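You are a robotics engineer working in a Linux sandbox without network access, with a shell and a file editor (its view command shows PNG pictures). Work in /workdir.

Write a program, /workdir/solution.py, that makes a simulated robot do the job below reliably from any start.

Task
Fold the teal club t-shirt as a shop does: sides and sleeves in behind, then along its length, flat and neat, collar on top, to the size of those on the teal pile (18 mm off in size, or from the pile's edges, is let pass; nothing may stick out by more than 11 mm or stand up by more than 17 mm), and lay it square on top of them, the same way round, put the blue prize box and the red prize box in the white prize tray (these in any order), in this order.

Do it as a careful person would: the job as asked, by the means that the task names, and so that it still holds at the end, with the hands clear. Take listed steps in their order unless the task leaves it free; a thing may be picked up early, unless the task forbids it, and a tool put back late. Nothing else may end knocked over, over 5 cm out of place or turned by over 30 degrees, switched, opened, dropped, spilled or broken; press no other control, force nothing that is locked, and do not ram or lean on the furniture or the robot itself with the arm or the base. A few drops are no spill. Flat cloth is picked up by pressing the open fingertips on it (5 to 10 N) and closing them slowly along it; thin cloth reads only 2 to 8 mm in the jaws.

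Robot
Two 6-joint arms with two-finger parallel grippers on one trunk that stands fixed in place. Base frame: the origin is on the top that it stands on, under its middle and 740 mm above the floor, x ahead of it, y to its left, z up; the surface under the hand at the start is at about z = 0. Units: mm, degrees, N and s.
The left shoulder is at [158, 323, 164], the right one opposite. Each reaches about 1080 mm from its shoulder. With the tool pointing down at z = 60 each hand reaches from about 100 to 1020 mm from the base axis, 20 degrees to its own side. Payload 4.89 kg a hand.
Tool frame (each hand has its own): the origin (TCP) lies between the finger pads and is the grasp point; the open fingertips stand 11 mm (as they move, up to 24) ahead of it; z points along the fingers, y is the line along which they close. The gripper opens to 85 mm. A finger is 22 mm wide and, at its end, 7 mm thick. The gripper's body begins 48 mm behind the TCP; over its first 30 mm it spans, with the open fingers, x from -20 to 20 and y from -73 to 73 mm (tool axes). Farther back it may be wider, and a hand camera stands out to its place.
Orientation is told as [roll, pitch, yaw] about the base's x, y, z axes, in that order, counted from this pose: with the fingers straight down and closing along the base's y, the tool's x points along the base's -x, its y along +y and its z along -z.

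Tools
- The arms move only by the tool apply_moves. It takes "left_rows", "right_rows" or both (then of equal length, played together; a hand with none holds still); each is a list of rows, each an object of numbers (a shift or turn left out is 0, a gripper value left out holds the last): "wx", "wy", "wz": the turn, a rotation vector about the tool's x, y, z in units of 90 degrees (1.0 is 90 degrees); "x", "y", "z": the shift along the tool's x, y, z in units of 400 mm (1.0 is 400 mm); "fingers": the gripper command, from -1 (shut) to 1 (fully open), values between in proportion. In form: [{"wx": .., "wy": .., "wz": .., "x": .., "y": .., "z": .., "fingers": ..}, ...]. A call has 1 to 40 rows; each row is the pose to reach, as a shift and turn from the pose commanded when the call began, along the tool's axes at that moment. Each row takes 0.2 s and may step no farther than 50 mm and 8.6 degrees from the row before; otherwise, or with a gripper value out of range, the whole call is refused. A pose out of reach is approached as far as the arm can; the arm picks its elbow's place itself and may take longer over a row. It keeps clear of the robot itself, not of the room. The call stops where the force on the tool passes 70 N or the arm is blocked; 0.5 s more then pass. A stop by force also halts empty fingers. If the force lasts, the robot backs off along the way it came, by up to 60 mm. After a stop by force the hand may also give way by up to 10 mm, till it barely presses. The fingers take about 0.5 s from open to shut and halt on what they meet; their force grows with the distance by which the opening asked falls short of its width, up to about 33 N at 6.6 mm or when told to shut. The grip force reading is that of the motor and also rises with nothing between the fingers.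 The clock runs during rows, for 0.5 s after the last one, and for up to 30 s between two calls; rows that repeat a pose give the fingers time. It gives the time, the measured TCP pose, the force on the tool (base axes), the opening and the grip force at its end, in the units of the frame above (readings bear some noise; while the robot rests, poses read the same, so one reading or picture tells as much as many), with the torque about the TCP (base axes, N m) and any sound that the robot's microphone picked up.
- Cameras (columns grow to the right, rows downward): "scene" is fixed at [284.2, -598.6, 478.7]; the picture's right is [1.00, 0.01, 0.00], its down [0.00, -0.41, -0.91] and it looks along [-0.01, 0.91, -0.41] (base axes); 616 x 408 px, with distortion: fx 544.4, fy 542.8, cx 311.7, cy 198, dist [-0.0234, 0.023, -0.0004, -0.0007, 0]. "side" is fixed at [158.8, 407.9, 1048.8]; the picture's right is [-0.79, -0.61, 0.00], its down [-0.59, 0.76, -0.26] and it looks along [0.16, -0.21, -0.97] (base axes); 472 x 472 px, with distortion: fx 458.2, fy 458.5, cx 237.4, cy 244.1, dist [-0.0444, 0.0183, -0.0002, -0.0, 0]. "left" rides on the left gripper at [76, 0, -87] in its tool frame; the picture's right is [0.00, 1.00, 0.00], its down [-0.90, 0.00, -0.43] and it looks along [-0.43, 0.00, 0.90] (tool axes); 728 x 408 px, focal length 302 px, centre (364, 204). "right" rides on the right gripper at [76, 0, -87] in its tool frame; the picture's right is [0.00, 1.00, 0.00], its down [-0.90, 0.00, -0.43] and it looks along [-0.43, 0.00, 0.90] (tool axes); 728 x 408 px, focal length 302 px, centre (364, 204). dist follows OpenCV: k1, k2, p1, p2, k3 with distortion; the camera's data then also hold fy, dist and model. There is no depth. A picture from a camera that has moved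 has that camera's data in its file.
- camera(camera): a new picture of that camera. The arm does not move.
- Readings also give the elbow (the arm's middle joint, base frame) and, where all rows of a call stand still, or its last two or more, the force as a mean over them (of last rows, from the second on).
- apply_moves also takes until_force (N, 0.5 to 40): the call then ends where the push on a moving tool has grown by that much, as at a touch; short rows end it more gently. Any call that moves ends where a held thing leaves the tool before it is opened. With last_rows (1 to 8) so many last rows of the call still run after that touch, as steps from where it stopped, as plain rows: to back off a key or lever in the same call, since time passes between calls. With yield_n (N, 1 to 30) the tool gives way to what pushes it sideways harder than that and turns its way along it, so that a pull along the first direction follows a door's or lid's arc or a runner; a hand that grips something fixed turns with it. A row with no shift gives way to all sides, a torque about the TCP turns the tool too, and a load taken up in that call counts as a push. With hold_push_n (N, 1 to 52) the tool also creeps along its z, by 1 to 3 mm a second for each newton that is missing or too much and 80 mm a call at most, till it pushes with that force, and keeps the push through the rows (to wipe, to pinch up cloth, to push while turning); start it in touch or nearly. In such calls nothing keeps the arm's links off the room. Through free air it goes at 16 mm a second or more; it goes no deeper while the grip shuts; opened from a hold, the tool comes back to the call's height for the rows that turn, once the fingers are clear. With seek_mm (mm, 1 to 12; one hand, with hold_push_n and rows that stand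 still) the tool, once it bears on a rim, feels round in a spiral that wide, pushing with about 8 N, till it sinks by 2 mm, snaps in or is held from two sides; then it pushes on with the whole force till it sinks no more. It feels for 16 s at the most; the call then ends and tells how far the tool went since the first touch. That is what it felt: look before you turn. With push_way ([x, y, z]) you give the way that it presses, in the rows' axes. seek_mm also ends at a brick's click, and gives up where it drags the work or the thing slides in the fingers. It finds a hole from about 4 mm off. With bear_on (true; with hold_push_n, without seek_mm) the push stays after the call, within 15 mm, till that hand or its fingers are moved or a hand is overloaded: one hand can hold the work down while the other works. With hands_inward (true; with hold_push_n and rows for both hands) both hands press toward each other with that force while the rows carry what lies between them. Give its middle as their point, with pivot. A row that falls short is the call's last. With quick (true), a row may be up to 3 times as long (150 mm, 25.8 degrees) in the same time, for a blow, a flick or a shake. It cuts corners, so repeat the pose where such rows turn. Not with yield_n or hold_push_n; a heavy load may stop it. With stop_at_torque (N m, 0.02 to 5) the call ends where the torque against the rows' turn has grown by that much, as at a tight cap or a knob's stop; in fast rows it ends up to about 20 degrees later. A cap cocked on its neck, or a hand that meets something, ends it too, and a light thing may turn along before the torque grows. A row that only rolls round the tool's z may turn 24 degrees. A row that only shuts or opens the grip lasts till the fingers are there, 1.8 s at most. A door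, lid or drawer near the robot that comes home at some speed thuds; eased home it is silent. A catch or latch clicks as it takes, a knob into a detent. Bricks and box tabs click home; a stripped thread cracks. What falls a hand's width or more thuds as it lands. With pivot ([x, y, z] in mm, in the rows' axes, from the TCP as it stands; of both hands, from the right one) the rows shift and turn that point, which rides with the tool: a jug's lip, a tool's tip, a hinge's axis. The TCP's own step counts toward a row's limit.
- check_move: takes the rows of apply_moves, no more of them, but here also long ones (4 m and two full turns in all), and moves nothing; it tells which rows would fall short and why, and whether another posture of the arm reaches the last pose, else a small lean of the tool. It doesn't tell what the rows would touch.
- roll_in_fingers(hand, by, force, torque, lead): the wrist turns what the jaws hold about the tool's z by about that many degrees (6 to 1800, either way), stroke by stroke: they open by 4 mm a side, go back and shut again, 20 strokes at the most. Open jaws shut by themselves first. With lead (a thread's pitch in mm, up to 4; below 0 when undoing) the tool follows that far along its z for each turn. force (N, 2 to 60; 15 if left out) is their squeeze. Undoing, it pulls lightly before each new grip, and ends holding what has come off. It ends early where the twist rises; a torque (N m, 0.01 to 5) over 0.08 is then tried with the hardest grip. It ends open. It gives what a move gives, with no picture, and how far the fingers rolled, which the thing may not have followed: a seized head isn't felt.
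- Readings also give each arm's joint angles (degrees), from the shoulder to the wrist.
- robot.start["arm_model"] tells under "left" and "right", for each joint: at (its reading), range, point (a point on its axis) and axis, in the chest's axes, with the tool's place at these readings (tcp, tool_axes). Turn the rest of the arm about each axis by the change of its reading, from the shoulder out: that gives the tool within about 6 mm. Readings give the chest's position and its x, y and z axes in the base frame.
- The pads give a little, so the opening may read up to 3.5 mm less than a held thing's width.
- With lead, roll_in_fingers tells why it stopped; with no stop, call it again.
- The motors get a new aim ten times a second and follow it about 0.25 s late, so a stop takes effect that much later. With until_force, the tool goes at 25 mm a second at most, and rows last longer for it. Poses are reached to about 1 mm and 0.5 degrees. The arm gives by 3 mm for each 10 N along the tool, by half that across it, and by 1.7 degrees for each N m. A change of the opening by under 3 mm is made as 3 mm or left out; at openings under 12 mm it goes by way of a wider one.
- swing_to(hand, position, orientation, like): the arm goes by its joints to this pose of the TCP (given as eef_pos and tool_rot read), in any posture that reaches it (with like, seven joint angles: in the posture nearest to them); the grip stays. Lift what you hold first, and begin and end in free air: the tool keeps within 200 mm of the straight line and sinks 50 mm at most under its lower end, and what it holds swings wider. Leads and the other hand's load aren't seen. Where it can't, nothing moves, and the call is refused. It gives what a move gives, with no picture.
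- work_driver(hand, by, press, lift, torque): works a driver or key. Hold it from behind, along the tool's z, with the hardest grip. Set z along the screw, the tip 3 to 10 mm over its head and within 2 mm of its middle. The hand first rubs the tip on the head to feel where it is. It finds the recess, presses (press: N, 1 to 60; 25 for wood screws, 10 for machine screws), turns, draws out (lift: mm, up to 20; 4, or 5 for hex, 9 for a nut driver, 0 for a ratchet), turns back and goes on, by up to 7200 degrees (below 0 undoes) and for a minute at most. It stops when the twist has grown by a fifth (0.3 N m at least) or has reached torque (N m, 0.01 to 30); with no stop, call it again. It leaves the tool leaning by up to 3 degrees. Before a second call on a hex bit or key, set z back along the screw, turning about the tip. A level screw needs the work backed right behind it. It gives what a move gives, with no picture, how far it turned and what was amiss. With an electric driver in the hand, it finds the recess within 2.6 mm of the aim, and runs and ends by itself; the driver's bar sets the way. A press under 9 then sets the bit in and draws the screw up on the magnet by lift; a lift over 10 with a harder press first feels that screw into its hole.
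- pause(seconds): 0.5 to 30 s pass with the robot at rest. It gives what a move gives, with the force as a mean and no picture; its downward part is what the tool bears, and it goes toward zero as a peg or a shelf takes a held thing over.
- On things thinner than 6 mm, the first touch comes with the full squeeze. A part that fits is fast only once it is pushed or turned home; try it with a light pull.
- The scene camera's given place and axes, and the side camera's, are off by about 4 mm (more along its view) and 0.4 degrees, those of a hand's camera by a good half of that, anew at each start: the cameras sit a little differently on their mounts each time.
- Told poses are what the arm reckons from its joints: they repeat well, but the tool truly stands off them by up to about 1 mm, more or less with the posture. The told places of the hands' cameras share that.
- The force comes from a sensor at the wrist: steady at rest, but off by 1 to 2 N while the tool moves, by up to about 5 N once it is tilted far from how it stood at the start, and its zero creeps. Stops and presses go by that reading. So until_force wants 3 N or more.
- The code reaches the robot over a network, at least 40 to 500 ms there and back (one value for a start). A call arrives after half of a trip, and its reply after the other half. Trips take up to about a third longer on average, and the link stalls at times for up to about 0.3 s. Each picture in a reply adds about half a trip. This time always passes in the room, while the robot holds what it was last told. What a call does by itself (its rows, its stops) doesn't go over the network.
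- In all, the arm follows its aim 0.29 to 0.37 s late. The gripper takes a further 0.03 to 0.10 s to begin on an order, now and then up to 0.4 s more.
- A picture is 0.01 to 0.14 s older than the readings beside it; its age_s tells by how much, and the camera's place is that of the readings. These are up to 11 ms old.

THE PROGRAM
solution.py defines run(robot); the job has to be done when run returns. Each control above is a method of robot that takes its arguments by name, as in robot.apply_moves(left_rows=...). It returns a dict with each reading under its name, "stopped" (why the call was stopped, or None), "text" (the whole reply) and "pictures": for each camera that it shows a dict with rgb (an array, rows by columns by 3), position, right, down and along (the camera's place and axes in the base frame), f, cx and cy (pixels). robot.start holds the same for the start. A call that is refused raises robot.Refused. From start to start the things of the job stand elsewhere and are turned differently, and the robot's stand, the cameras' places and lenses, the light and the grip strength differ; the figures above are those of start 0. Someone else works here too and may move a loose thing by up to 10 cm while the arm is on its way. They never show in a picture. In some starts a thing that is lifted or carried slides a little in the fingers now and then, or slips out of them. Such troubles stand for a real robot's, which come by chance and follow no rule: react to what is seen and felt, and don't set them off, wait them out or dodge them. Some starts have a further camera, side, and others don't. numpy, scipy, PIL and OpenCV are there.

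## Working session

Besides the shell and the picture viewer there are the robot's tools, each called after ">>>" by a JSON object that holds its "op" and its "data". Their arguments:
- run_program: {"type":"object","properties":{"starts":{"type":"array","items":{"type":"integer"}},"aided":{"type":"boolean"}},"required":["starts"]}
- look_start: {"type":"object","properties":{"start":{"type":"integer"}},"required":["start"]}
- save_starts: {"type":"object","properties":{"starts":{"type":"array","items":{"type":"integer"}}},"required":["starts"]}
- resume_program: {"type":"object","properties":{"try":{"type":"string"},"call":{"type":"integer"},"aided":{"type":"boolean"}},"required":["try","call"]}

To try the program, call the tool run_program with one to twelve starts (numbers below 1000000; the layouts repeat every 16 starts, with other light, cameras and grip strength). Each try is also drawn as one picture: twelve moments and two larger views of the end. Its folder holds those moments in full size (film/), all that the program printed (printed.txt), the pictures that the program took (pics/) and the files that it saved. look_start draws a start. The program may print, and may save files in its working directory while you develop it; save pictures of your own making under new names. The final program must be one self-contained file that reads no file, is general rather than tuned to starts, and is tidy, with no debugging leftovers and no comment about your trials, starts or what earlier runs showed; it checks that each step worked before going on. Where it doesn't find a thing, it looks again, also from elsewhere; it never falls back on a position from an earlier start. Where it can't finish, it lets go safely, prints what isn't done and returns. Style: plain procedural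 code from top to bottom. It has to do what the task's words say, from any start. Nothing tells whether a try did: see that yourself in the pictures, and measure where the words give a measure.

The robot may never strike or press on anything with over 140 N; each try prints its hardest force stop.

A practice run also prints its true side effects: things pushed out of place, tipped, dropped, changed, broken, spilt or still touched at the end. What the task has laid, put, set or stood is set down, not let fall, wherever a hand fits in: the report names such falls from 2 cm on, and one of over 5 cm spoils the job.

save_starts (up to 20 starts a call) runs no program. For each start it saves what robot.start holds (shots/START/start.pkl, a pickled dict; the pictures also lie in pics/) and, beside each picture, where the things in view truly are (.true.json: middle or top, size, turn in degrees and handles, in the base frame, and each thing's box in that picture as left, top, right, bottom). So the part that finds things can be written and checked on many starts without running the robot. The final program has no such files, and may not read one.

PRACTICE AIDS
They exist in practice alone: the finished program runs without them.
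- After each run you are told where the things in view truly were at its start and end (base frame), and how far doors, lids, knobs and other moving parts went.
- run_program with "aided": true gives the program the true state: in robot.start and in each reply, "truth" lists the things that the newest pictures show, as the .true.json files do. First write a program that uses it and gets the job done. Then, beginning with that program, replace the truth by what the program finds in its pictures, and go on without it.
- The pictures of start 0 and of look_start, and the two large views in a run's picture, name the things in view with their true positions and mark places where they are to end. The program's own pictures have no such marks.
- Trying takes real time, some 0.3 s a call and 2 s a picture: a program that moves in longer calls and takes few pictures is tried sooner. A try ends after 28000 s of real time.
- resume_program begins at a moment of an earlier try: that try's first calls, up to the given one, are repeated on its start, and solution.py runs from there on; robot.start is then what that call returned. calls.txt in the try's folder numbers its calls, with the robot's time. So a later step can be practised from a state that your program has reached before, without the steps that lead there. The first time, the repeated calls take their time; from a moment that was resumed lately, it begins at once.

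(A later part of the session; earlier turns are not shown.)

```bash
cd /workdir; cat dev/m/b_steps.py
```

```text
# ---------------------------------------------------------------- the pile, the tray and the boxes

TRAY = (171, 113)             # outside, as seen from above
BOX, BOX_ON_EDGE = (54, 54), (56, 30)
BLOCKS = {'white': ([TRAY], 25), 'red': ([BOX, BOX_ON_EDGE], 20), 'blue': ([BOX, BOX_ON_EDGE], 20)}
LEFT_ASIDE = at((100, 900), 320)
RIGHT_ASIDE = at((400, -60), 300)


def look_from(xy, yaw=0, tilt=10):
    """A picture from the right hand's camera standing above xy; at a tilt of 25 it looks straight down."""
    q = at(xy, 420, yaw, -tilt * unit(yaw))
    q[:3] -= axes(q) @ CAMERA
    try_move(RIGHT, [q], OPEN, rest=2)
    return take_picture(RIGHT)


def find_pile(z=22):
    """The frame at the middle of the top shirt's fold, its length and its width."""
    for stand in ((130, 190), (260, 120), (260, -100)):
        for _ in range(2):
            stand = np.array(stand, float)
            points, edge = cloth_near(look_from(stand, tilt=25), stand, z, gaps=15, half=320)
            if points is None:
                break
            if edge > 0.97:
                frame, length, width = packet_frame(points, 0)
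                if 180 < length < 300 and 160 < width < 270:
                    return frame, length, width
            stand = middle(points) + [50, 0]
    raise RuntimeError('the pile is not to be seen')


def best_block(picture, colour, centre, reach):
    """The frame and size of the tray or box of this colour, or None."""
    sizes, z = BLOCKS[colour]
    fits = [(*block(picture, colour, centre, z, size, reach), size) for size in sizes]
    frame, fit, seen, size = max(fits, key=lambda found: found[1] * (found[2] > 0.8))
    return (frame, size) if fit > 0.72 and seen > 0.8 else None


def find_blocks(colours):
    """Looks from one place after another till it has seen the things of all these colours."""
    found = {}
    for stand in ((190, 90), (190, 210), (220, -50), (330, 140), (330, -150), (350, 270), (130, 100)):
        picture = look_from(stand)
        for colour in colours:
            found[colour] = found.get(colour) or best_block(picture, colour, np.add(stand, (130.0, 0)), 240)
        if all(found.values()):
            return [found[colour] for colour in colours]
    raise RuntimeError('not to be seen: the %s thing' % ' and the '.join(c for c in colours if not found[c]))


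def calibrate_right_camera():
    (tray, _), = find_blocks(['white'])
    views = []
    for yaw in (170, 0):
        picture = look_from(tray[:2], yaw)
        views.append((picture, block(picture, 'white', tray[:2], 35, TRAY, 25)[0][:2]))
    calibrate(RIGHT, *views)


# ---------------------------------------------------------------- folding

ROLL = 17                     # cloth that a side fold takes up in its bend
SMALL = [(24, 11), (22, 9), (26, 12), (24, 12), (26, 14), (29, 16)]
P = dict(cuff=SMALL, seam=SMALL, hem=SMALL, al=0.65, d=10, tilt=45, order='hem', seam_a=14, seam_wipe=(20, 8), seam_tilt=0,
         seam_more=0, sleeve_z=12, hem_end=490, hem_wipe=(15, 12), hem_tilt=0, scoop=(50, 12), widths=(194, 204), shift=0, slide=3)


def overview(centre, z=3, gaps=1):
    """The outline of the shirt near centre, seen by the left hand from high up."""
    x = min(state['shirt'][0] - 20, centre[0] - 20, 410)
    high = at((x, centre[1]), 490, 0, (-max(9.5 - 0.09 * (centre[0] - 20 - x), 0), 0))
    here = pose(LEFT)[0]
    move(LEFT, [shifted(high, z=-160)] * int(here[0] > x + 20 and here[2] < 400) + [high], OPEN, rest=2)
    picture = take_picture(LEFT)
    points, _ = cloth_near(picture, centre, z, gaps)
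    if points is None:
        raise RuntimeError('the shirt is not to be seen')
    return points, picture


def find_shirt():
    """The frame of the spread shirt, at the middle of its hem; also corrects the left camera's mount."""
    state['shirt'] = np.array([400.0, 640.0])
    for _ in range(2):
        state['shirt'] = middle(overview(state['shirt'])[0]) + (10, 0)
    centre = state['shirt']
    move(LEFT, [at(centre + (20, 0), 520, 160, 15 * unit(-20))], OPEN, rest=2)
    opposite = take_picture(LEFT)
    points, picture = overview(centre)
    frame = np.r_[centre, 0]
    moved = track(cloth_near(opposite, centre, 3)[0], frame, local(points, frame), np.ones(len(points), bool))
    calibrate(LEFT, (picture, frame[:2]), (opposite, moved[:2]))
    points, _ = overview(centre)
    frame = np.r_[centre - (260, 0), 0]
    for _ in range(2):
        hem = (hem_corner(points, frame, 1)[0] + hem_corner(points, frame, -1)[0]) / 2
        cuffs = (cuff_edge(points, frame, 1)[0] + cuff_edge(points, frame, -1)[0]) / 2
        frame = np.r_[hem, angle(cuffs - hem)]
    state['outline'], state['frame'] = points, frame


def look_again(kept):
    """Looks at the shirt anew and follows its frame by the part of the outline that was left alone."""
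    shape = local(state['outline'], state['frame'])
    state['outline'], _ = overview(state['shirt'])
    state['frame'] = track(state['outline'], state['frame'], shape, kept(*shape.T))
    return local(state['outline'], state['frame'])


def pinch(q, width):
    """Presses the open fingertips on the cloth and shuts them; tells whether they hold both layers."""
    move(LEFT, [shifted(q, z=50), q], width)
    here = pose(LEFT)[0]
    closing = [width] * 5 + [17, 12] * (width < 27) + [0] * 2
    send(LEFT, [(here, w) for w in closing], hold_push_n=8, push_way=[float(-x) for x in axes(here)[2]])
    if np.interp(state['reading']['left_gripper_force'], (10, 20), (3.4, 2.6)) < opening(LEFT)[0] < 12:
        return True
    let_go(LEFT, width, (0, 0), 15)
    return False


def draw_back():
    """Lets go of a pinched edge along the fingers, so that it falls flat."""
    back = -30 * axes(pose(LEFT)[0])[:, 2]
    let_go(LEFT, 20, back[:2], back[2])


def fold_sleeve(side, fold):
    """Turns a sleeve, and the side below it, in over the line b = fold."""
    for width, inset in P['cuff']:
        frame = state['frame']
        low, way, length = cuff_edge(state['outline'], frame, side)
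        inward = -side * perp(way)
        spot = low + P['al'] * length * way + inset * inward
        if pinch(tip_at(spot, 7, angle(way)), width):
            break
        look_again(lambda a, b: side * b < 60)
    else:
        raise RuntimeError('a cuff could not be pinched')
    a, b = np.array([279, 219]) + P['al'] * np.array([101, 59]) + (inset + width / 2) * unit(-60)
    end = tip_at(world(frame, a + P['d'], 2 * fold - side * (b - ROLL)), P['sleeve_z'] + 4 * (side < 0),
                 frame[2] - side * 30, P['tilt'] * unit(frame[2] + side * 60))
    move(LEFT, arc(pose(LEFT)[0], end, 95), step=30)
    take_picture(LEFT)
    draw_back()


def fold_side(side, fold, half_body):
    """Turns the lower end of a side in over the line b = fold."""
    for width, inset in P['seam']:
        frame = state['frame']
        point, way = hem_corner(state['outline'], frame, side)
        yaw = angle(way) + 180 * (side < 0)
        if side < 0:
            move(LEFT, [at((340, 570), 200, yaw)], width)
        for further, tilt in ((0, 0), (0, 15), (0, 25), (0, 32), (15, 32), (30, 32), (45, 32)):
            a, lean, z = P['seam_a'] + further, -tilt * unit(frame[2]), 11 * np.sin(np.radians(tilt))
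            start = tip_at(point + a * way - side * inset * perp(way), 7 + z, yaw, lean)
            b = 2 * fold - side * (half_body - inset - width / 2 - ROLL + P['seam_more'])
            end = tip_at(world(frame, a, b), 9 + z + 0.1 * P['seam_tilt'], wrap(frame[2], yaw), lean + P['seam_tilt'] * unit(frame[2] + side * 90))
            if clear_of_base([shifted(start, z=50), shifted(start, z=-7)] + arc(start, end, 42, 4)):
                break
        if pinch(start, width):
            break
        look_again(lambda a, b: side * b < 60)
    else:
        raise RuntimeError('a side could not be pinched')
    move(LEFT, arc(pose(LEFT)[0], end, 42, 10), step=30)
    take_picture(LEFT)
    if P['seam_tilt']:
        draw_back()
    else:
        let_go(LEFT, 20, -P['seam_wipe'][0] * unit(frame[2] + side * 90), P['seam_wipe'][1])


def fold_sides():
    shape = local(state['outline'], state['frame'])
    half_body = (edge_at(shape, 120, 1) - edge_at(shape, 120, -1)) / 2
    for side in (1, -1):
        kept = (lambda a, b: b < 60) if side > 0 else (lambda a, b: b > -50)
        for op in (('hem', 'sleeve') if P['order'] == 'hem' else ('sleeve', 'hem')):
            a, width = (50, P['widths'][0]) if op == 'hem' else (340, P['widths'][1])
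            fold = width / 2 if side > 0 else np.clip(edge_at(shape, a, 1) - width, -width / 2 - 10, -width / 2 + 10)
            if op == 'sleeve':
                fold_sleeve(side, fold)
            elif max(side * (edge_at(shape, a, side) - fold) for a in (15, 60, 120)) > 9:
                fold_side(side, fold, half_body)
            else:
                continue
            shape = look_again(kept)


HEM_PATH = ((40, 25), (70, 32), (110, 35), (160, 35), (220, 38), (290, 42), (380, 45))


def fold_in_half():
    """Draws the hem, low over the shirt, up to the collar."""
    for width, inset in P['hem']:
        frame = state['frame']
        shape = local(state['outline'], frame)
        low, high = [(edge_at(shape, a, 1) + edge_at(shape, a, -1)) / 2 for a in (20, 430)]
        hem = np.median(shape[(np.abs(shape[:, 1] - low) < 15) & (shape[:, 0] < 60), 0])
        yaw, aside = frame[2] + 90, unit(frame[2] - 90)
        move(LEFT, [at((330, 640), 200, yaw)], width)
        for tilt in (0, 8, 16, 24, 32):
            start = tip_at(world(frame, hem + inset, low), 7 + 11 * np.sin(np.radians(tilt)), yaw, tilt * aside)
            if clear_of_base([shifted(start, z=50), shifted(start, z=-7)]):
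                break
        if pinch(start, width):
            break
        look_again(lambda a, b: a > 150)
    else:
        raise RuntimeError('the hem could not be pinched')
    end = P['hem_end'] - inset - width / 2
    move(LEFT, [tip_at(world(frame, a, np.interp(a, (0, 450), (low, high))), z, yaw,
                       tilt * max(1 - a / 200, 0) * aside - P['hem_tilt'] * (a > 400) * unit(frame[2]))
                for a, z in HEM_PATH + ((end, 28),)], step=35)
    take_picture(LEFT)
    let_go(LEFT, 20, P['hem_wipe'][0] * unit(frame[2]), P['hem_wipe'][1])
    move(LEFT, [at(world(frame, 300, 0), 250, yaw)])


# ---------------------------------------------------------------- laying the shirt on the pile

MEETING = np.array([520.0, 405.0])        # both hands reach a shirt that lies here
HANDS_APART = 116
# Way of the held fold: a and z over the pile's fold, the leans of both hands that keep the arms clear of
# their bases and the mast, and the share of the sideways lean that follows the pile's place.
LAYING = np.array([(322, 305, 0, -3, 0, 3, 0), (300, 280, 0, -3, 0, 3, 0), (270, 258, 2, -3, 2, 3, 0),
                   (230, 228, 5, -2, 5, 2, 0), (185, 192, 9, 2, 5, 5, 0.08), (135, 152, 13, 4, 1, 5, 0.33),
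                   (85, 112, 23, 11, -10, 3, 0.76), (48, 80, 21, 10, -20, 0, 0.82), (26, 58, 27, 4, -29, -4, 0.73)])


def find_packet(centre, heading):
    return packet_frame(overview(centre, z=10, gaps=15)[0], heading)


def slide_packet(frame, heading):
    """Slides and turns the folded shirt, under the open fingertips, to where both hands reach it."""
    centre = world(frame, 115, 0)
    move(LEFT, [at(centre, 120, frame[2]), at(centre, 34, frame[2])], OPEN)
    send(LEFT, [(pose(LEFT), OPEN)] * 6, hold_push_n=P['slide'])
    start = pose(LEFT)[0]
    end = at(MEETING, start[2], heading)
    send(LEFT, [(start + (end - start) * min(i / 24, 1), OPEN) for i in range(1, 27)], hold_push_n=P['slide'])
    move(LEFT, [shifted(pose(LEFT)[0], z=80)])


def both_at(xy, z, heading, left_lean, right_lean):
    """Both hands side by side on a fold, their cameras turned outward."""
    across = HANDS_APART / 2 * unit(heading + 90)
    return np.array([tip_at(xy - across, z, heading - 270, left_lean), tip_at(xy + across, z, heading - 90, right_lean)])


def scoop(frame):
    """Takes the folded shirt by its fold with both hands; tells whether they hold all its layers."""
    width, inset = P['scoop']
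    ahead, across = unit(frame[2]), unit(frame[2] + 90)
    grasp = both_at(world(frame, inset, 0), 0, frame[2], 5 * ahead + 3 * across, 18 * ahead - 3 * across)
    grasp[:, 2] += (width / 2 + 7) * np.sin(np.radians([5, 18])) + 8
    move(LEFT, [pose(LEFT)[0] - [0, 0, 160, 40, 0, 0], shifted(grasp[0], z=170)], width)
    move(RIGHT, [at(grasp[1, :2] - (0, 200), 260, grasp[1, 3], grasp[1, 4:]), shifted(grasp[1], z=170)], width)
    move(BOTH, [shifted(grasp, z=70), grasp], width)
    send(BOTH, [(pose(BOTH), w) for w in [width] * 6 + [0] * 2], hold_push_n=7)
    return opening(BOTH).min() > 5.5


def lay_on_pile(frame, pile):
    """Lifts the shirt by its fold till it hangs, and lays it down on the pile from the collar on."""
    leans = pose(BOTH)[:, 4:]
    lift = [both_at(world(frame, a, b), z, frame[2], *leans)
            for a, b, z in ((15, 0, 50), (30, 5, 120), (35, 20, 200), (0, 50, 295))]
    move(BOTH, lift, step=35, rest=1)
    take_picture(RIGHT)
    sideways = (pile[:2] - (-50, 200)) @ (0.27, 0.45) * np.array([0, 1])
    ways = [both_at(world(pile, row[0], 0), row[1], pile[2] + 180, *(row[2:6].reshape(2, 2) + row[6] * sideways))
            for row in LAYING + np.outer([1, 1, 1, 0.9, 0.7, 0.45, 0.2, 0.05, 0], [P['shift'], 0, 0, 0, 0, 0, 0])]
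    start, end = world(frame, 0, 50), world(pile, LAYING[0, 0] + P['shift'], 0)
    move(BOTH, [both_at(start + s * (end - start), 295 + 10 * s, np.interp(s, (0, 0.8), (frame[2], pile[2] + 180)),
                        *((1 - s) * leans + s * ways[0][:, 4:])) for s in np.linspace(0, 1, 7)[1:]], step=35, rest=3)
    take_picture(RIGHT)
    take_picture(LEFT)
    move(BOTH, ways[1:], step=25, turn=5)
    take_picture(RIGHT)
    let_go(BOTH, 30, -18 * unit(pile[2]), 10)
    after_lay(ways, pile)
    move(BOTH, [shifted(ways[-3], z=55), shifted(ways[-4], z=60), shifted(ways[-6], z=50), ways[0]], step=40)
    move(RIGHT, [RIGHT_ASIDE], OPEN)
    move(LEFT, [at((430, 400), 320), at((330, 760), 320), LEFT_ASIDE], OPEN)


# ---------------------------------------------------------------- the prize boxes

GRASP_Z, CARRY_Z = 32, 74


def take_box(colour, box, size, other):
    """Takes a box by two sides that are clear of the other box; tells whether it is held."""
    yaws = [wrap(box[2], 45)] + [wrap(box[2] + 90, 45)] * (size == BOX)
    yaw = max(yaws, key=lambda yaw: abs(unit(yaw) @ (other - box)[:2]))
    for view in (wrap(yaw, 0, 90), wrap(yaw, 90, 90), wrap(yaw, -90, 90)):
        move(RIGHT, [at(box[:2], 110, view)], OPEN, rest=2)
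        found = best_block(take_picture(RIGHT), colour, box[:2], 25)
        if found:
            break
    else:
        return False
    box = found[0]
    grasp = at(box[:2], GRASP_Z + 14 * (size != BOX), wrap(box[2], yaw, 90))
    move(RIGHT, [at(box[:2], 110, grasp[3]), shifted(grasp, z=36)], 78)
    if try_move(RIGHT, [grasp], 78, step=6, until_force=8):
        send(RIGHT, [(grasp, 0)] * 3)
        if 18 < opening(RIGHT)[0] < 58 and try_move(RIGHT, [shifted(grasp, z=CARRY_Z - GRASP_Z)], step=15):
            if opening(RIGHT)[0] > 18:
                return True
    release_box()
    return False


def set_down(above):
    """Carries the held box there and lowers it till it touches; returns how far it came down."""
    if try_move(RIGHT, [above], step=25, turn=6, rest=1) and opening(RIGHT)[0] > 18:
        try_move(RIGHT, [shifted(above, z=-58)], step=4, until_force=6)
    return above[2] - pose(RIGHT)[0, 2]


def release_box():
    here = pose(RIGHT)[0]
    width = min(max(opening(RIGHT)[0], 50) + 14, OPEN)
    send(RIGHT, [(here, width)] * 3)
    move(RIGHT, [shifted(here, z=40), at(here[:2], 160, here[3])], width, step=20)


def in_tray(box, tray):
    return bool(np.all(np.abs(local(box[:2], tray)) < np.divide(TRAY, 2) - 18))


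def put_boxes_in_tray():
    for tries_left in range(8, -1, -1):
        (tray, _), *boxes = find_blocks(['white', 'blue', 'red'])
        outside = [i for i in (0, 1) if not in_tray(boxes[i][0], tray)]
        if not outside:
            return
        if not tries_left:
            break
        (box, size), (other, _) = boxes[outside[0]], boxes[1 - outside[0]]
        if not take_box(('blue', 'red')[outside[0]], box, size, other):
            continue
        tray[2] = wrap(tray[2], 90)
        end = -np.sign(local(other[:2], tray)[0]) if in_tray(other, tray) else 1
        taken = pose(RIGHT)[0]
        above = at(world(tray, 40 * end, 0), taken[2], tray[2])
        if set_down(above) < 25 and opening(RIGHT)[0] > 18:
            move(RIGHT, [above], step=15)
            set_down(taken)
        release_box()
    raise RuntimeError('the boxes could not be put in the tray')
```

```bash
cd /workdir; cat dev/m/z_dev.py; echo ------; cat dev/m/r1.py; echo ------; cat dev/m/x3.py; echo -----; cat dev/st.py; echo ----; cat dev/endv.py; echo ----; cat dev/mock.py
```

```text
# ======================= dev hooks
import pickle, time, os, re
D = dict(n=0, t0=time.time(), pics=0)
def log(*a):
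    with open('log.txt', 'a') as f: print(*a, file=f)
def startno(): return int(re.search(r'start(\d+)', os.getcwd()).group(1))
_send = send
def send(hands, path, **options):
    out = _send(hands, path, **options); r = state['reading']; D['n'] += 1
    s = '[%d] t=%.1f real=%.0f' % (D['n'], r['clock'], time.time()-D['t0'])
    for h, q in zip(hands, pose(hands)):
        s += ' %s q=%s F=%s w=%s g=%s' % (h[0], np.round(q, 1).tolist(), r[h+'_ft_force'], r[h+'_width'], r[h+'_gripper_force'])
    if out: s += ' STOP '+str(out)[:120]
    log(s, ' | '.join(l for l in r['text'].split('\n') if not l.startswith(('clock','left_','right_','chest','left joints','right joints','stopped')))[:400])
    return out
_reachable = reachable
def reachable(hands, ways):
    D['n'] += 1; return _reachable(hands, ways)
def topview(pic, x0, x1, y0, y1, z=0):
    X, Y = np.meshgrid(np.arange(x1, x0, -1.0), np.arange(y1, y0, -1.0), indexing='ij')
    return cv2.remap(pic['rgb'], project(pic, np.dstack([X, Y]), z).clip(-9, 9999).astype('f4'), None, cv2.INTER_LINEAR)
def snap(cam, name):
    r = state['robot'].camera(camera=cam); D['n'] += 1; pic = r['pictures'][cam]
    if cam in state['mount']: e = state['mount'][cam]; pic = dict(pic, position=pic['position']+e[0]*pic['right']+e[1]*pic['down'])
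    pickle.dump(dict(pic=pic, truth=r.get('truth')), open(name+'.pkl', 'wb')); cv2.imwrite(name+'.png', pic['rgb'][:, :, ::-1]); D['truth'] = r.get('truth')
    return pic
def truth(name='teal club t-shirt'):
    for o in D.get('truth') or []:
        if o['name'] == name: return o
def take_picture(hands):
    import inspect
    D['pics'] += 1; who = inspect.stack()[1].function; name = 'p%02d_%s' % (D['pics'], who); pic = snap(hands[0], name)
    if who == 'overview':
        c = pic['position'][1]; cv2.imwrite('p%02d_top.png' % D['pics'], topview(pic, 100, 760, c-345, c+295, z=3)[:, :, ::-1])
    t = truth(); log('PIC', name, '[%d]' % D['n'], {k: t[k] for k in ('centre', 'top_z', 'own_corners')} if t else '')
    return pic
def profile(p, f):
    L = local(p, f); out = []
    for a in (15, 60, 120, 180, 240, 300, 360, 420, 450):
        k = abs(L[:, 0]-a) < 3
        if k.any(): out.append('%d:%.0f/%.0f' % (a, L[k, 1].max(), L[k, 1].min()))
    return ' '.join(out)+' a %.0f..%.0f' % (L[:, 0].min(), L[:, 0].max())
_pinch = pinch
def pinch(q, width):
    move(LEFT, [shifted(q, z=50)], width); snap('left', 'hover%03d' % D['n'])
    ok = _pinch(q, width); log('PINCH', width, ok, opening(LEFT), state['reading']['left_gripper_force']); return ok
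def base(name, *more): log(name, D['n'], {k: v.tolist() for k, v in state['mount'].items()}, state['frame'].tolist(), state['shirt'].tolist(), [np.asarray(m).tolist() for m in more])
def runno(): return int(re.search(r'runs/(\d+)', os.getcwd()).group(1))
def restore(robot, run, tag):
    state.update(robot=robot, reading=robot.start)
    line = [l for l in open('/workdir/runs/%s/log.txt' % run) if l.startswith(tag+' ')][0]
    n, mount, frame, shirt, more = eval('['+re.sub(r'([\d\]}]) ([\[{])', r'\1,\2', line[len(tag)+1:])+']')
    state.update(mount={k: np.array(v) for k, v in mount.items()}, frame=np.array(frame), shirt=np.array(shirt)); return [np.array(m) for m in more]
def watch(): move(RIGHT, [at((470, 50), 250, -90, (0, 30)), at((450, 300), 170, -90, (0, 80))], OPEN)
def unwatch(): move(RIGHT, [at((470, 50), 250, -90, (0, 30)), RIGHT_ASIDE], OPEN)
def film(): snap('right', 'w%03d' % D['n']); t = truth(); log('W', t and (t['top_z'], t['own_corners']))
------
SRC = {144: '022_start144', 150: '022_start150', 135: '021_start135'}
def pats(spots, yaw, width=30, z=24):
    move(LEFT, [at(spots[0], 52, yaw)], width)
    path = []
    for s in spots: path += [(at(s, 52, yaw), width)] + [(at(s, z, yaw), width)]*3 + [(at(s, 52, yaw), width)]
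    while path: send(LEFT, path[:40]); path = path[40:]
def rest_of_job(pile):
    P.update(slide=5, shift=25)
    frame, length, width = find_packet(world(state['frame'], 360, 0), state['frame'][2]); log('PACKET', frame, length, width); base('BASE2', pile, frame)
    if not 170 < length < 290: return
    slide_packet(frame, 138)
    frame, length, width = find_packet(MEETING, 126); log('PACKET', frame, length, width); base('BASE3', pile, frame)
    log('SCOOP', scoop(frame), opening(BOTH))
    lay_on_pile(frame, pile); base('BASE4', pile)
    look_from((130, 190), tilt=25); snap('right', 'end'); log('END', truth())
    look_from((330, 190), 0, 55); snap('right', 'e1')
def ends():
    f = state['frame']; shape = local(state['outline'], f); return f, shape, [(edge_at(shape, a, 1) + edge_at(shape, a, -1)) / 2 for a in (20, 430)]
def gather(a0, path, width=85):
    f, shape, (low, high) = ends()
    for tilt in (0, 15, 25, 32):
        start = at(world(f, a0, low), 0, f[2], -tilt*unit(f[2])); start[:3] -= 12*axes(start)[:, 2]; start[2] += 22+11*np.sin(np.radians(tilt))
        if clear_of_base([shifted(start, z=50), shifted(start, z=-12)]): break
    move(LEFT, [shifted(start, z=50), start], width); here = pose(LEFT)[0]
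    send(LEFT, [(here, w) for w in [width]*7+[0]*2], hold_push_n=7, push_way=[float(-x) for x in axes(here)[2]]); film()
    for a, z, t in path:
        move(LEFT, [tip_at(world(f, a, np.interp(a, (0, 450), (low, high))), z, f[2], -t*unit(f[2]))], step=35); film()
    let_go(LEFT, 40, 15*unit(f[2]), 12); move(LEFT, [at(world(f, 300, 0), 250, f[2])]); film()
def centre(path, width=24, inset=11):
    f, shape, (low, high) = ends(); hem = np.median(shape[(np.abs(shape[:, 1] - low) < 15) & (shape[:, 0] < 60), 0]); yaw, aside = f[2] + 90, unit(f[2] - 90)
    move(LEFT, [at((330, 640), 200, yaw)], width)
    for tilt in (0, 8, 16, 24, 32):
        start = tip_at(world(f, hem + inset, low), 7 + 11 * np.sin(np.radians(tilt)), yaw, tilt * aside)
        if clear_of_base([shifted(start, z=50), shifted(start, z=-7)]): break
    move(LEFT, [shifted(start, z=50), start], width); here = pose(LEFT)[0]
    send(LEFT, [(here, w) for w in [width]*5+[17, 12]*(width < 27)+[0]*2], hold_push_n=8, push_way=[float(-x) for x in axes(here)[2]]); film()
    for a, z, t in path:
        move(LEFT, [tip_at(world(f, a, np.interp(a, (0, 450), (low, high))), z, yaw, tilt*max(1-a/200, 0)*aside-t*unit(f[2]))], step=35); film()
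    let_go(LEFT, 20, 15*unit(f[2]), 12); move(LEFT, [at(world(f, 300, 0), 250, yaw)]); film()
def run(robot):
    pile, = restore(robot, SRC[startno()], 'BASE1')
    state['outline'], _ = overview(state['shirt']); f = state['frame']; shape = local(state['outline'], f); log(profile(state['outline'], f))
    watch(); k = runno()
    if k == 30:
        film(); pats([world(f, a, edge_at(shape, a, 1)-9) for a in range(25, 440, 45)], f[2]+90)
        state['outline'], _ = overview(state['shirt']); log(profile(state['outline'], f)); film()
        gather(15, ((40, 55, 20), (100, 110, 40), (200, 120, 45), (300, 100, 32), (415, 35, 20)))
    if k == 31: gather(15, ((40, 55, 20), (100, 110, 40), (200, 120, 45), (300, 100, 32), (415, 35, 20)))
    unwatch(); rest_of_job(pile)
def after_lay(ways, pile): pass
------
def top(tag):
    snap('right', 'pat'); t = truth(); log('TOP', tag, t and (t['top_z'], t['centre']))
def after_lay(ways, pile):
    top('released')
    v = unit(pile[2]+90); spread = ways[-1].copy(); spread[0, :2] += 24*v; spread[1, :2] -= 24*v; spread[:, :2] -= 18*unit(pile[2])
    here = pose(BOTH)
    if P['ears'] and reachable(BOTH, [shifted(spread, z=45), spread]):
        move(BOTH, [shifted(spread, z=45)], 0)
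        try_move(BOTH, [shifted(spread, z=2)], 0, step=15); log('EARS', state['reading']['left_ft_force'], state['reading']['right_ft_force'])
        try_move(BOTH, [shifted(spread, z=-6)], 0, step=4, rest=2); log('EARS', state['reading']['left_ft_force'], state['reading']['right_ft_force'])
        move(BOTH, [shifted(spread, z=45), here], 0); top('ears')
def views(pile, tag):
    look_from((130, 190), tilt=25); snap('right', 'end'+tag); log('END'+tag, truth())
    look_from((330, 190), 0, 55); snap('right', 'e1'+tag)
    for name, xy, yaw in (('e2', world(pile, 420, 0), 178), ('e3', (250, -90), 125)):
        q = at(xy, 120, yaw, 48*unit(yaw)); q[:3] -= axes(q) @ CAMERA
        if try_move(RIGHT, [at(q[:2]+(40, 0), 260, yaw), shifted(q, z=100), q], OPEN, rest=2): snap('right', name+tag)
        try_move(RIGHT, [shifted(pose(RIGHT)[0], z=130)])
    move(RIGHT, [at((300, 100), 280)])
def run(robot):
    state.update(robot=robot, reading=robot.start, mount={'left': np.zeros(2), 'right': np.zeros(2)})
    k = startno() % 16
    A, B, C = dict(seam_wipe=(15, 15), seam_a=14), dict(seam_tilt=30, seam_a=30), dict(seam_wipe=(15, 15), seam_a=30)
    P.update([A, B, C][k % 3]); P.update(shift=(0, 25, 45, 25)[k//3 % 4], widths=((194, 204), (180, 200))[k % 2], ears=True, slide=(3, 5)[k % 4 == 3])
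    log(P)
    try:
        move(LEFT, [LEFT_ASIDE], OPEN)
        calibrate_right_camera(); log('MOUNT', state['mount'])
        pile, length, width = find_pile()
        T = max((o for o in D['truth'] if o['name'].startswith('folded')), key=lambda o: o['centre'][2])
        log('PILE', T, local(pile[:2], np.r_[T['centre'][:2], T['yaw']+90]).round(1), round(pile[2]-T['yaw']-90, 1), length, width)
        move(RIGHT, [RIGHT_ASIDE])
        move(LEFT, [at((330, 760), 330)])
        find_shirt(); log('MOUNT', state['mount'], 'FRAME', state['frame'], profile(state['outline'], state['frame']))
        fold_sides(); base('BASE1', pile); log('STRIP', profile(state['outline'], state['frame']))
        fold_in_half()
        frame, length, width = find_packet(world(state['frame'], 360, 0), state['frame'][2]); log('PACKET', frame, length, width); base('BASE2', pile, frame)
        slide_packet(frame, 138)
        frame, length, width = find_packet(MEETING, 126); log('PACKET', frame, length, width); base('BASE3', pile, frame)
        log('SCOOP', scoop(frame), opening(BOTH))
        lay_on_pile(frame, pile); base('BASE4', pile)
        views(pile, '')
        for a, b in ((165, -75), (165, 75), (165, 0), (85, -75), (85, 70), (85, 0)):
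            q = at(world(pile, a, b), 80, pile[2]+90*(b != 0), (-12*(a < 100), 0))
            if reachable(RIGHT, [shifted(q, z=60), shifted(q, z=-20)]):
                move(RIGHT, [shifted(q, z=60), q], 60); send(RIGHT, [(q, 60)]*7, hold_push_n=8); z = pose(RIGHT)[0, 2]
                move(RIGHT, [shifted(q, z=60)]); top((a, b, z))
        move(RIGHT, [at((250, 150), 250)]); views(pile, 'p')
    except RuntimeError as e:
        log('FAIL', e); print('FAIL', e); return
    try:
        put_boxes_in_tray()
    except RuntimeError as e:
        log('FAIL', e); print('FAIL', e)
-----
#!/usr/bin/env python3
# st.py RUN scale : last strip view, packet view and slid packet view of each start
import sys,glob,pickle,cv2,numpy as np,re
exec(open('/workdir/dev/m/a_base.py').read())
ds=sorted(glob.glob('/workdir/runs/%s*'%sys.argv[1]),key=lambda s:(s.split('_start')[0],int(s.split('start')[1]))); sc=float(sys.argv[2]); cols=[]
def top(f,c,h,w,th=0,z=8):
    D=pickle.load(open(f,'rb')); A,B=np.meshgrid(np.arange(h/2,-h/2,-1/sc),np.arange(w/2,-w/2,-1/sc),indexing='ij')
    X=np.array(c)+A[...,None]*unit(th)+B[...,None]*unit(th+90); im=cv2.remap(D['pic']['rgb'],project(D['pic'],X,z).astype('f4'),None,cv2.INTER_CUBIC)
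    g=im[...,1].astype('f4'); t=im[...,1]>im[...,0]; m=np.median(g[t]) if t.any() else 100
    g=np.clip((g/m-1)*260+140,0,255).astype('u1'); T=[o for o in D['truth'] or [] if o['name'].startswith('teal')]
    cv2.putText(g,f.split('/')[-2][9:]+' '+f.split('/')[-1][:3]+(' z%.0f'%T[0]['top_z'] if T else ''),(3,13),0,0.45,0,1); return g
for d in ds:
    fs=sorted(glob.glob(d+'/p*.pkl')); L=open(d+'/log.txt').read(); ims=[]
    half=[i for i,f in enumerate(fs) if 'fold_in_half' in f]
    if not half: continue
    fr=eval(re.search(r'BASE1.*?\} (\[.*?\])',L).group(1)); n=int(re.search(r'BASE1 (\d+)',L).group(1))
    strip=[m.group(1) for m in re.finditer(r'PIC (p\d+_overview) \[(\d+)\]',L) if int(m.group(2))<=n][-1]
    ims.append(top(f'{d}/{strip}.pkl',world(np.array(fr),245,0),530,270,fr[2]))
    for m in re.finditer(r'PIC (p\d+_overview).*\n(?:.*\n)??PACKET \[(.*?)\]',L):
        p=np.array(m.group(2).split(),float); ims.append(top(f'{d}/{m.group(1)}.pkl',world(p,115,0),280,270,p[2],15))
    cols.append(np.vstack(ims))
H=max(c.shape[0] for c in cols); cv2.imwrite('/workdir/v/t.png',np.hstack([cv2.copyMakeBorder(c,0,H-c.shape[0],0,0,0) for c in cols]))
----
#!/usr/bin/env python3
# END=end|endp N="e1 e2" endv.py RUN... : end state against the pile, two tries a row
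import sys,glob,re
exec(open('/workdir/dev/lib.py').read())
rows=[]; E=os.environ.get('END','end'); ONLY=os.environ.get('ONLY','').split()
for r in sys.argv[1:]:
  for d in sorted(glob.glob('/workdir/runs/%s*'%r)):
    if not os.path.exists(d+'/%s.pkl'%E) or (ONLY and d.split('start')[1] not in ONLY): continue
    D=pickle.load(open(d+'/%s.pkl'%E,'rb')); pic=D['pic']; k=int(d.split('start')[1])%16
    P=[o for o in D['truth'] if o['name'].startswith('folded')]; P=max(P,key=lambda o:o['centre'][2]); T=[o for o in D['truth'] if o['name'].startswith('teal')][0]
    c=np.array(P['centre'][:2]); u=unit(P['yaw']+90); v=np.array([-u[1],u[0]]); A,B=np.meshgrid(np.arange(160,-160,-1.),np.arange(145,-145,-1.),indexing='ij')
    X=c+A[...,None]*u+B[...,None]*v; uu,vv=project(pic,np.dstack([X,np.full(A.shape,54.)])); im=cv2.remap(pic['rgb'][:,:,::-1],uu.astype('f4'),vv.astype('f4'),cv2.INTER_CUBIC)
    im=(255*(im/255.)**0.7).astype('u1'); px=lambda a,b:(int(145-b),int(160-a))
    cv2.rectangle(im,px(122,107.5),px(-122,-107.5),(0,0,255),1); loc=lambda p:((np.array(p[:2])-c)@u,(np.array(p[:2])-c)@v)
    for p in T['corners']: cv2.circle(im,px(*loc(p)),3,(255,0,0),-1)
    for p in T['own_corners']+[T['neck']]: cv2.circle(im,px(*loc(p)),3,(0,255,255),-1)
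    cv2.putText(im,'%s top %.0f'%(d.split('/')[-1],T['top_z']),(3,14),0,0.5,(0,0,255),1); ims=[im]
    print(d.split('/')[-1],'top',T['top_z'],'centre',np.round(loc(T['centre'])),T['centre'][2],'corners',[(*np.round(loc(p)).astype(int).tolist(),int(p[2])) for p in T['corners']],'own',[(*np.round(loc(p)).astype(int).tolist(),int(p[2])) for p in T['own_corners']+[T['neck']]])
    for n in os.environ.get('N','e1 e2').split():
        h=320 if n.startswith(('e1','k9')) else 200; w=380 if h==320 else 480
        if not os.path.exists(f'{d}/{n}.pkl'): ims.append(np.zeros((320,w,3),'u1')); continue
        p=pickle.load(open(f'{d}/{n}.pkl','rb'))['pic']; x,y=project(p,np.r_[c+(h==200)*30*u,40]); s=p['f']*370/np.linalg.norm(np.r_[c,45]-p['position'])/w*(1 if p['down'][2]<0 else -1)
        j=cv2.warpAffine(p['rgb'][:,:,::-1],np.array([[s,0,x-w/2*s],[0,s,y-160*s]]),(w,320),flags=cv2.INTER_CUBIC|cv2.WARP_INVERSE_MAP); ims.append((255*(j/255.)**0.65).astype('u1'))
    rows.append(np.hstack(ims))
C=int(os.environ.get('C',2)); rows+=[0*rows[0]]*(-len(rows)%C)
cv2.imwrite('/workdir/v/t.png',np.vstack([np.hstack(rows[i:i+C]) for i in range(0,len(rows),C)]))
----
# dry run of solution.py against a kinematic stand-in that renders from saved pictures' geometry: catches coding errors only
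import sys,os,pickle,numpy as np,cv2,glob
from scipy.spatial.transform import Rotation as R
os.makedirs('/tmp/mock_start%s'%sys.argv[1],exist_ok=True); os.chdir('/tmp/mock_start%s'%sys.argv[1]); open('log.txt','w')
ns={}; exec(open('/workdir/solution.py').read(),ns)
DOWN=np.diag([-1.,1,-1])
class Robot:
    Refused=KeyError
    def __init__(s):
        s.start=pickle.load(open('/workdir/shots/0/start.pkl','rb')); s.p={h:np.array(s.start[h+'_eef_pos'],float) for h in('left','right')}; s.R={h:DOWN.copy() for h in s.p}; s.w={h:85 for h in s.p}; s.yaw={h:0 for h in s.p}; s.t=0
    def read(s):
        r=dict(stopped=None,text='',clock=s.t)
        for h in s.p:
            e=R.from_matrix(s.R[h]@DOWN).as_euler('xyz',degrees=True); r[h+'_eef_pos']=s.p[h].tolist(); r[h+'_tool_rot']=e.tolist(); r[h+'_width']=s.w[h]; r[h+'_ft_force']=[0,0,0]; r[h+'_gripper_force']=0
            r[h+'_joint angles']=[0]*6+[s.yaw[h]*(1 if h=='left' else -1)]
        return r
    def apply_moves(s,left_rows=None,right_rows=None,**kw):
        for h,rows in(('left',left_rows),('right',right_rows)):
            if not rows: continue
            assert len(rows)<=40; p0,R0=s.p[h].copy(),s.R[h].copy()
            for r in rows:
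                p=p0+R0@np.array([r['x'],r['y'],r['z']])*400; M=R0@R.from_rotvec(np.array([r['wx'],r['wy'],r['wz']])*90,degrees=True).as_matrix()
                d=R.from_matrix(M@s.R[h].T); assert np.linalg.norm(p-s.p[h])<=50 and np.degrees(d.magnitude())<=8.6,(h,np.linalg.norm(p-s.p[h]),np.degrees(d.magnitude()))
                s.yaw[h]+=d.as_rotvec(degrees=True)[2]; s.p[h]=p; s.R[h]=M; s.t+=0.2/(1+bool(left_rows and right_rows))
                if 'fingers' in r: s.w[h]=max((r['fingers']+1)*42.5,(7.2 if left_rows and right_rows else 3.6) if h=='left' or left_rows else 49)
        return s.read()
    def check_move(s,**kw): return dict(text='every row is in reach')
    def camera(s,camera):
        h=camera if camera in s.p else 'right'; M=s.R[h]; pic=dict(position=s.p[h]+M@[76,0,-87],right=M@[0,1,0],down=M@[-.902,0,-.431],along=M@[-.431,0,.902],f=301.5,cx=364,cy=204)
        im=np.zeros((408,728,3),'u1'); im[:]=(190,145,97)
        def poly(P,z,c):
            uv=ns['project'](pic,np.array(P,float),z)
            if np.abs(uv).max()<1e4: cv2.fillPoly(im,[(uv*8).astype('i4')],c,cv2.LINE_AA,3)
        def rect(x,y,a,b,t): return [ns['world'](np.array([x,y,t]),i*a/2,j*b/2) for i,j in((1,1),(1,-1),(-1,-1),(-1,1))]
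        half=[(0,180),(296,180),(279,219),(378,280),(452,151),(495,57),(484,0)]
        if s.t<float(os.environ.get('TP',1e9)): poly(np.array(half+[(a,-b) for a,b in half[::-1]])+[189,625],3,(60,110,100))
        else: poly(rect(*eval(os.environ['PK'])),10,(60,110,100))
        poly(rect(84,201,233,206,-3),22,(60,110,100)); poly(rect(310,220,170,110,90),30,(190,175,160)); poly(rect(432,4,53,53,-105),20,(50,70,120)); poly(rect(351,26,53,53,-105),20,(190,50,40))
        pic['rgb']=im; return dict(pictures={camera:pic},truth=[dict(name='folded',centre=[84,201,31],yaw=-93)])
ns['run'](Robot()); os.system('grep -v "^\\[" log.txt | cut -c1-200 | tail -%s'%(sys.argv[2] if len(sys.argv)>2 else 60))
```

```bash
cd /workdir; ls runs/022_start145 runs/022_start145/film; cat runs/022_start145/printed.txt | cut -c1-220 | tail -60; tail -80 runs/022_start145/calls.txt | cut -c1-200
```

```text
runs/022_start145:
calls.txt
e1.pkl
e1.png
e1p.pkl
e1p.png
e2.pkl
e2.png
e2p.pkl
e2p.png
e3.pkl
e3.png
e3p.pkl
e3p.png
end.pkl
end.png
endp.pkl
endp.png
film
film.png
hover029.pkl
hover029.png
hover039.pkl
hover039.png
hover054.pkl
hover054.png
hover068.pkl
hover068.png
hover082.pkl
hover082.png
hover096.pkl
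hover096.png
hover110.pkl
hover110.png
hover124.pkl
hover124.png
hover135.pkl
hover135.png
hover148.pkl
hover148.png
hover159.pkl
hover159.png
log.txt
p01_look_from.pkl
p01_look_from.png
p02_look_from.pkl
p02_look_from.png
p03_look_from.pkl
p03_look_from.png
p04_look_from.pkl
p04_look_from.png
p05_overview.pkl
p05_overview.png
p05_top.png
p06_overview.pkl
p06_overview.png
p06_top.png
p07_find_shirt.pkl
p07_find_shirt.png
p08_overview.pkl
p08_overview.png
p08_top.png
p09_overview.pkl
p09_overview.png
p09_top.png
p10_fold_side.pkl
p10_fold_side.png
p11_overview.pkl
p11_overview.png
p11_top.png
p12_fold_sleeve.pkl
p12_fold_sleeve.png
p13_overview.pkl
p13_overview.png
p13_top.png
p14_overview.pkl
p14_overview.png
p14_top.png
p15_overview.pkl
p15_overview.png
p15_top.png
p16_overview.pkl
p16_overview.png
p16_top.png
p17_overview.pkl
p17_overview.png
p17_top.png
p18_overview.pkl
p18_overview.png
p18_top.png
p19_fold_side.pkl
p19_fold_side.png
p20_overview.pkl
p20_overview.png
p20_top.png
p21_fold_sleeve.pkl
p21_fold_sleeve.png
p22_overview.pkl
p22_overview.png
p22_top.png
p23_overview.pkl
p23_overview.png
p23_top.png
p24_fold_in_half.pkl
p24_fold_in_half.png
p25_overview.pkl
p25_overview.png
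p25_top.png
p26_overview.pkl
p26_overview.png
p26_top.png
p27_lay_on_pile.pkl
p27_lay_on_pile.png
p28_lay_on_pile.pkl
p28_lay_on_pile.png
p29_lay_on_pile.pkl
p29_lay_on_pile.png
p30_lay_on_pile.pkl
p30_lay_on_pile.png
p31_look_from.pkl
p31_look_from.png
p32_look_from.pkl
p32_look_from.png
p33_look_from.pkl
p33_look_from.png
p34_look_from.pkl
p34_look_from.png
p35_look_from.pkl
p35_look_from.png
p36_take_box.pkl
p36_take_box.png
p37_look_from.pkl
p37_look_from.png
p38_take_box.pkl
p38_take_box.png
p39_look_from.pkl
p39_look_from.png
p40_take_box.pkl
p40_take_box.png
p41_look_from.pkl
p41_look_from.png
pat.pkl
pat.png
pics
printed.txt
solution.py

runs/022_start145/film:
00_0s.png
01_25s.png
02_51s.png
03_78s.png
04_108s.png
05_145s.png
06_185s.png
07_246s.png
08_314s.png
09_399s.png
10_497s.png
11_589s.png
217 448.1 s apply_moves
218 448.3 s camera
219 448.5 s check_move
220 450.5 s apply_moves
221 452.7 s apply_moves
222 453.9 s apply_moves
223 454.1 s camera
224 454.3 s check_move
225 457.7 s apply_moves
226 459.9 s apply_moves
227 461.1 s apply_moves
228 461.3 s camera
229 461.5 s check_move
230 465.1 s apply_moves
231 467.3 s apply_moves
232 468.5 s apply_moves
233 468.7 s camera
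234 468.9 s check_move
235 470.9 s apply_moves
236 473.1 s apply_moves
237 474.3 s apply_moves
238 474.4 s camera
239 474.7 s check_move
240 478.1 s apply_moves
241 480.3 s apply_moves
242 481.5 s apply_moves
243 481.6 s camera
244 483.5 s apply_moves
245 485.5 s apply_moves
246 485.7 s camera
247 485.9 s camera
248 488.0 s apply_moves
249 488.2 s camera
250 488.4 s camera
251 493.1 s apply_moves
252 496.9 s apply_moves
253 497.1 s camera
254 498.6 s apply_moves
255 503.4 s apply_moves
256 503.5 s camera
257 505.0 s apply_moves
258 509.3 s apply_moves
259 510.9 s apply_moves
260 511.1 s camera
261 514.6 s apply_moves
262 514.8 s camera
263 516.2 s apply_moves
264 518.5 s apply_moves
265 520.6 s apply_moves
266 522.0 s apply_moves
267 526.2 s apply_moves
268 529.6 s apply_moves
269 531.2 s apply_moves
270 533.5 s apply_moves
271 536.9 s apply_moves
272 537.1 s camera
273 540.8 s apply_moves
274 541.0 s camera
275 544.6 s apply_moves
276 546.8 s apply_moves
277 548.9 s apply_moves
278 550.3 s apply_moves
279 553.1 s apply_moves
280 556.0 s apply_moves
281 557.6 s apply_moves
282 560.0 s apply_moves
283 563.4 s apply_moves
284 563.6 s camera
285 566.8 s apply_moves
286 566.9 s camera
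287 570.3 s apply_moves
288 572.6 s apply_moves
289 574.7 s apply_moves
290 576.1 s apply_moves
291 578.0 s apply_moves
292 581.0 s apply_moves
293 582.6 s apply_moves
294 584.8 s apply_moves
295 588.2 s apply_moves
296 588.4 s camera
```

```bash
cd /workdir; cat > dev/things.py <<'E'
#!/usr/bin/env python3
# things.py RUNDIR : where tray/boxes/pile were in each picture (changes only)
import sys,glob,pickle,os,numpy as np
for d in sys.argv[1:]:
    last={}
    for f in sorted(glob.glob(d+'/*.pkl'),key=os.path.getmtime):
        D=pickle.load(open(f,'rb'))
        for o in D.get('truth') or []:
            if o['name'].startswith('teal club'): continue
            c=np.array(o['centre']); n=o['name']
            if n not in last or np.linalg.norm(c-last[n])>4: print(d.split('/')[-1],os.path.basename(f),n,c,o.get('yaw')); last[n]=c
E
python3 dev/things.py runs/022_start145; grep -n "STOP" runs/022_start145/log.txt | cut -c1-300
```

```text
022_start145 p01_look_from.pkl blue prize box [359.  18.  20.] 87.0
244:[268] t=529.6 real=3741 r q=[317.5, 265.3, 28.7, 86.9, 0.1, -0.1] F=[0.1, 1.2, 1.0] w=50.1 g=36.6 STOP stopped in row 14 (right hand): the force on the tool changed by as much as was asked; the commanded pose now lies on th 
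256:[280] t=556.0 real=3772 r q=[313.0, 185.4, 39.8, 86.9, 0.0, 0.2] F=[-0.1, 1.7, 0.8] w=50.1 g=36.7 STOP stopped in row 11 (right hand): the force on the tool changed by as much as was asked; the commanded pose now lies on th 
268:[292] t=581.0 real=3805 r q=[298.8, 259.3, 36.5, 85.2, 0.1, -0.1] F=[-0.1, 1.1, 1.3] w=50.1 g=36.2 STOP stopped in row 12 (right hand): the force on the tool changed by as much as was asked; the commanded pose now lies on th Traceback (most recent call last):
  File "/workdir/dev/things.py", line 10, in <module>
    c=np.array(o['centre']); n=o['name']
               ~^^^^^^^^^^
KeyError: 'centre'
```

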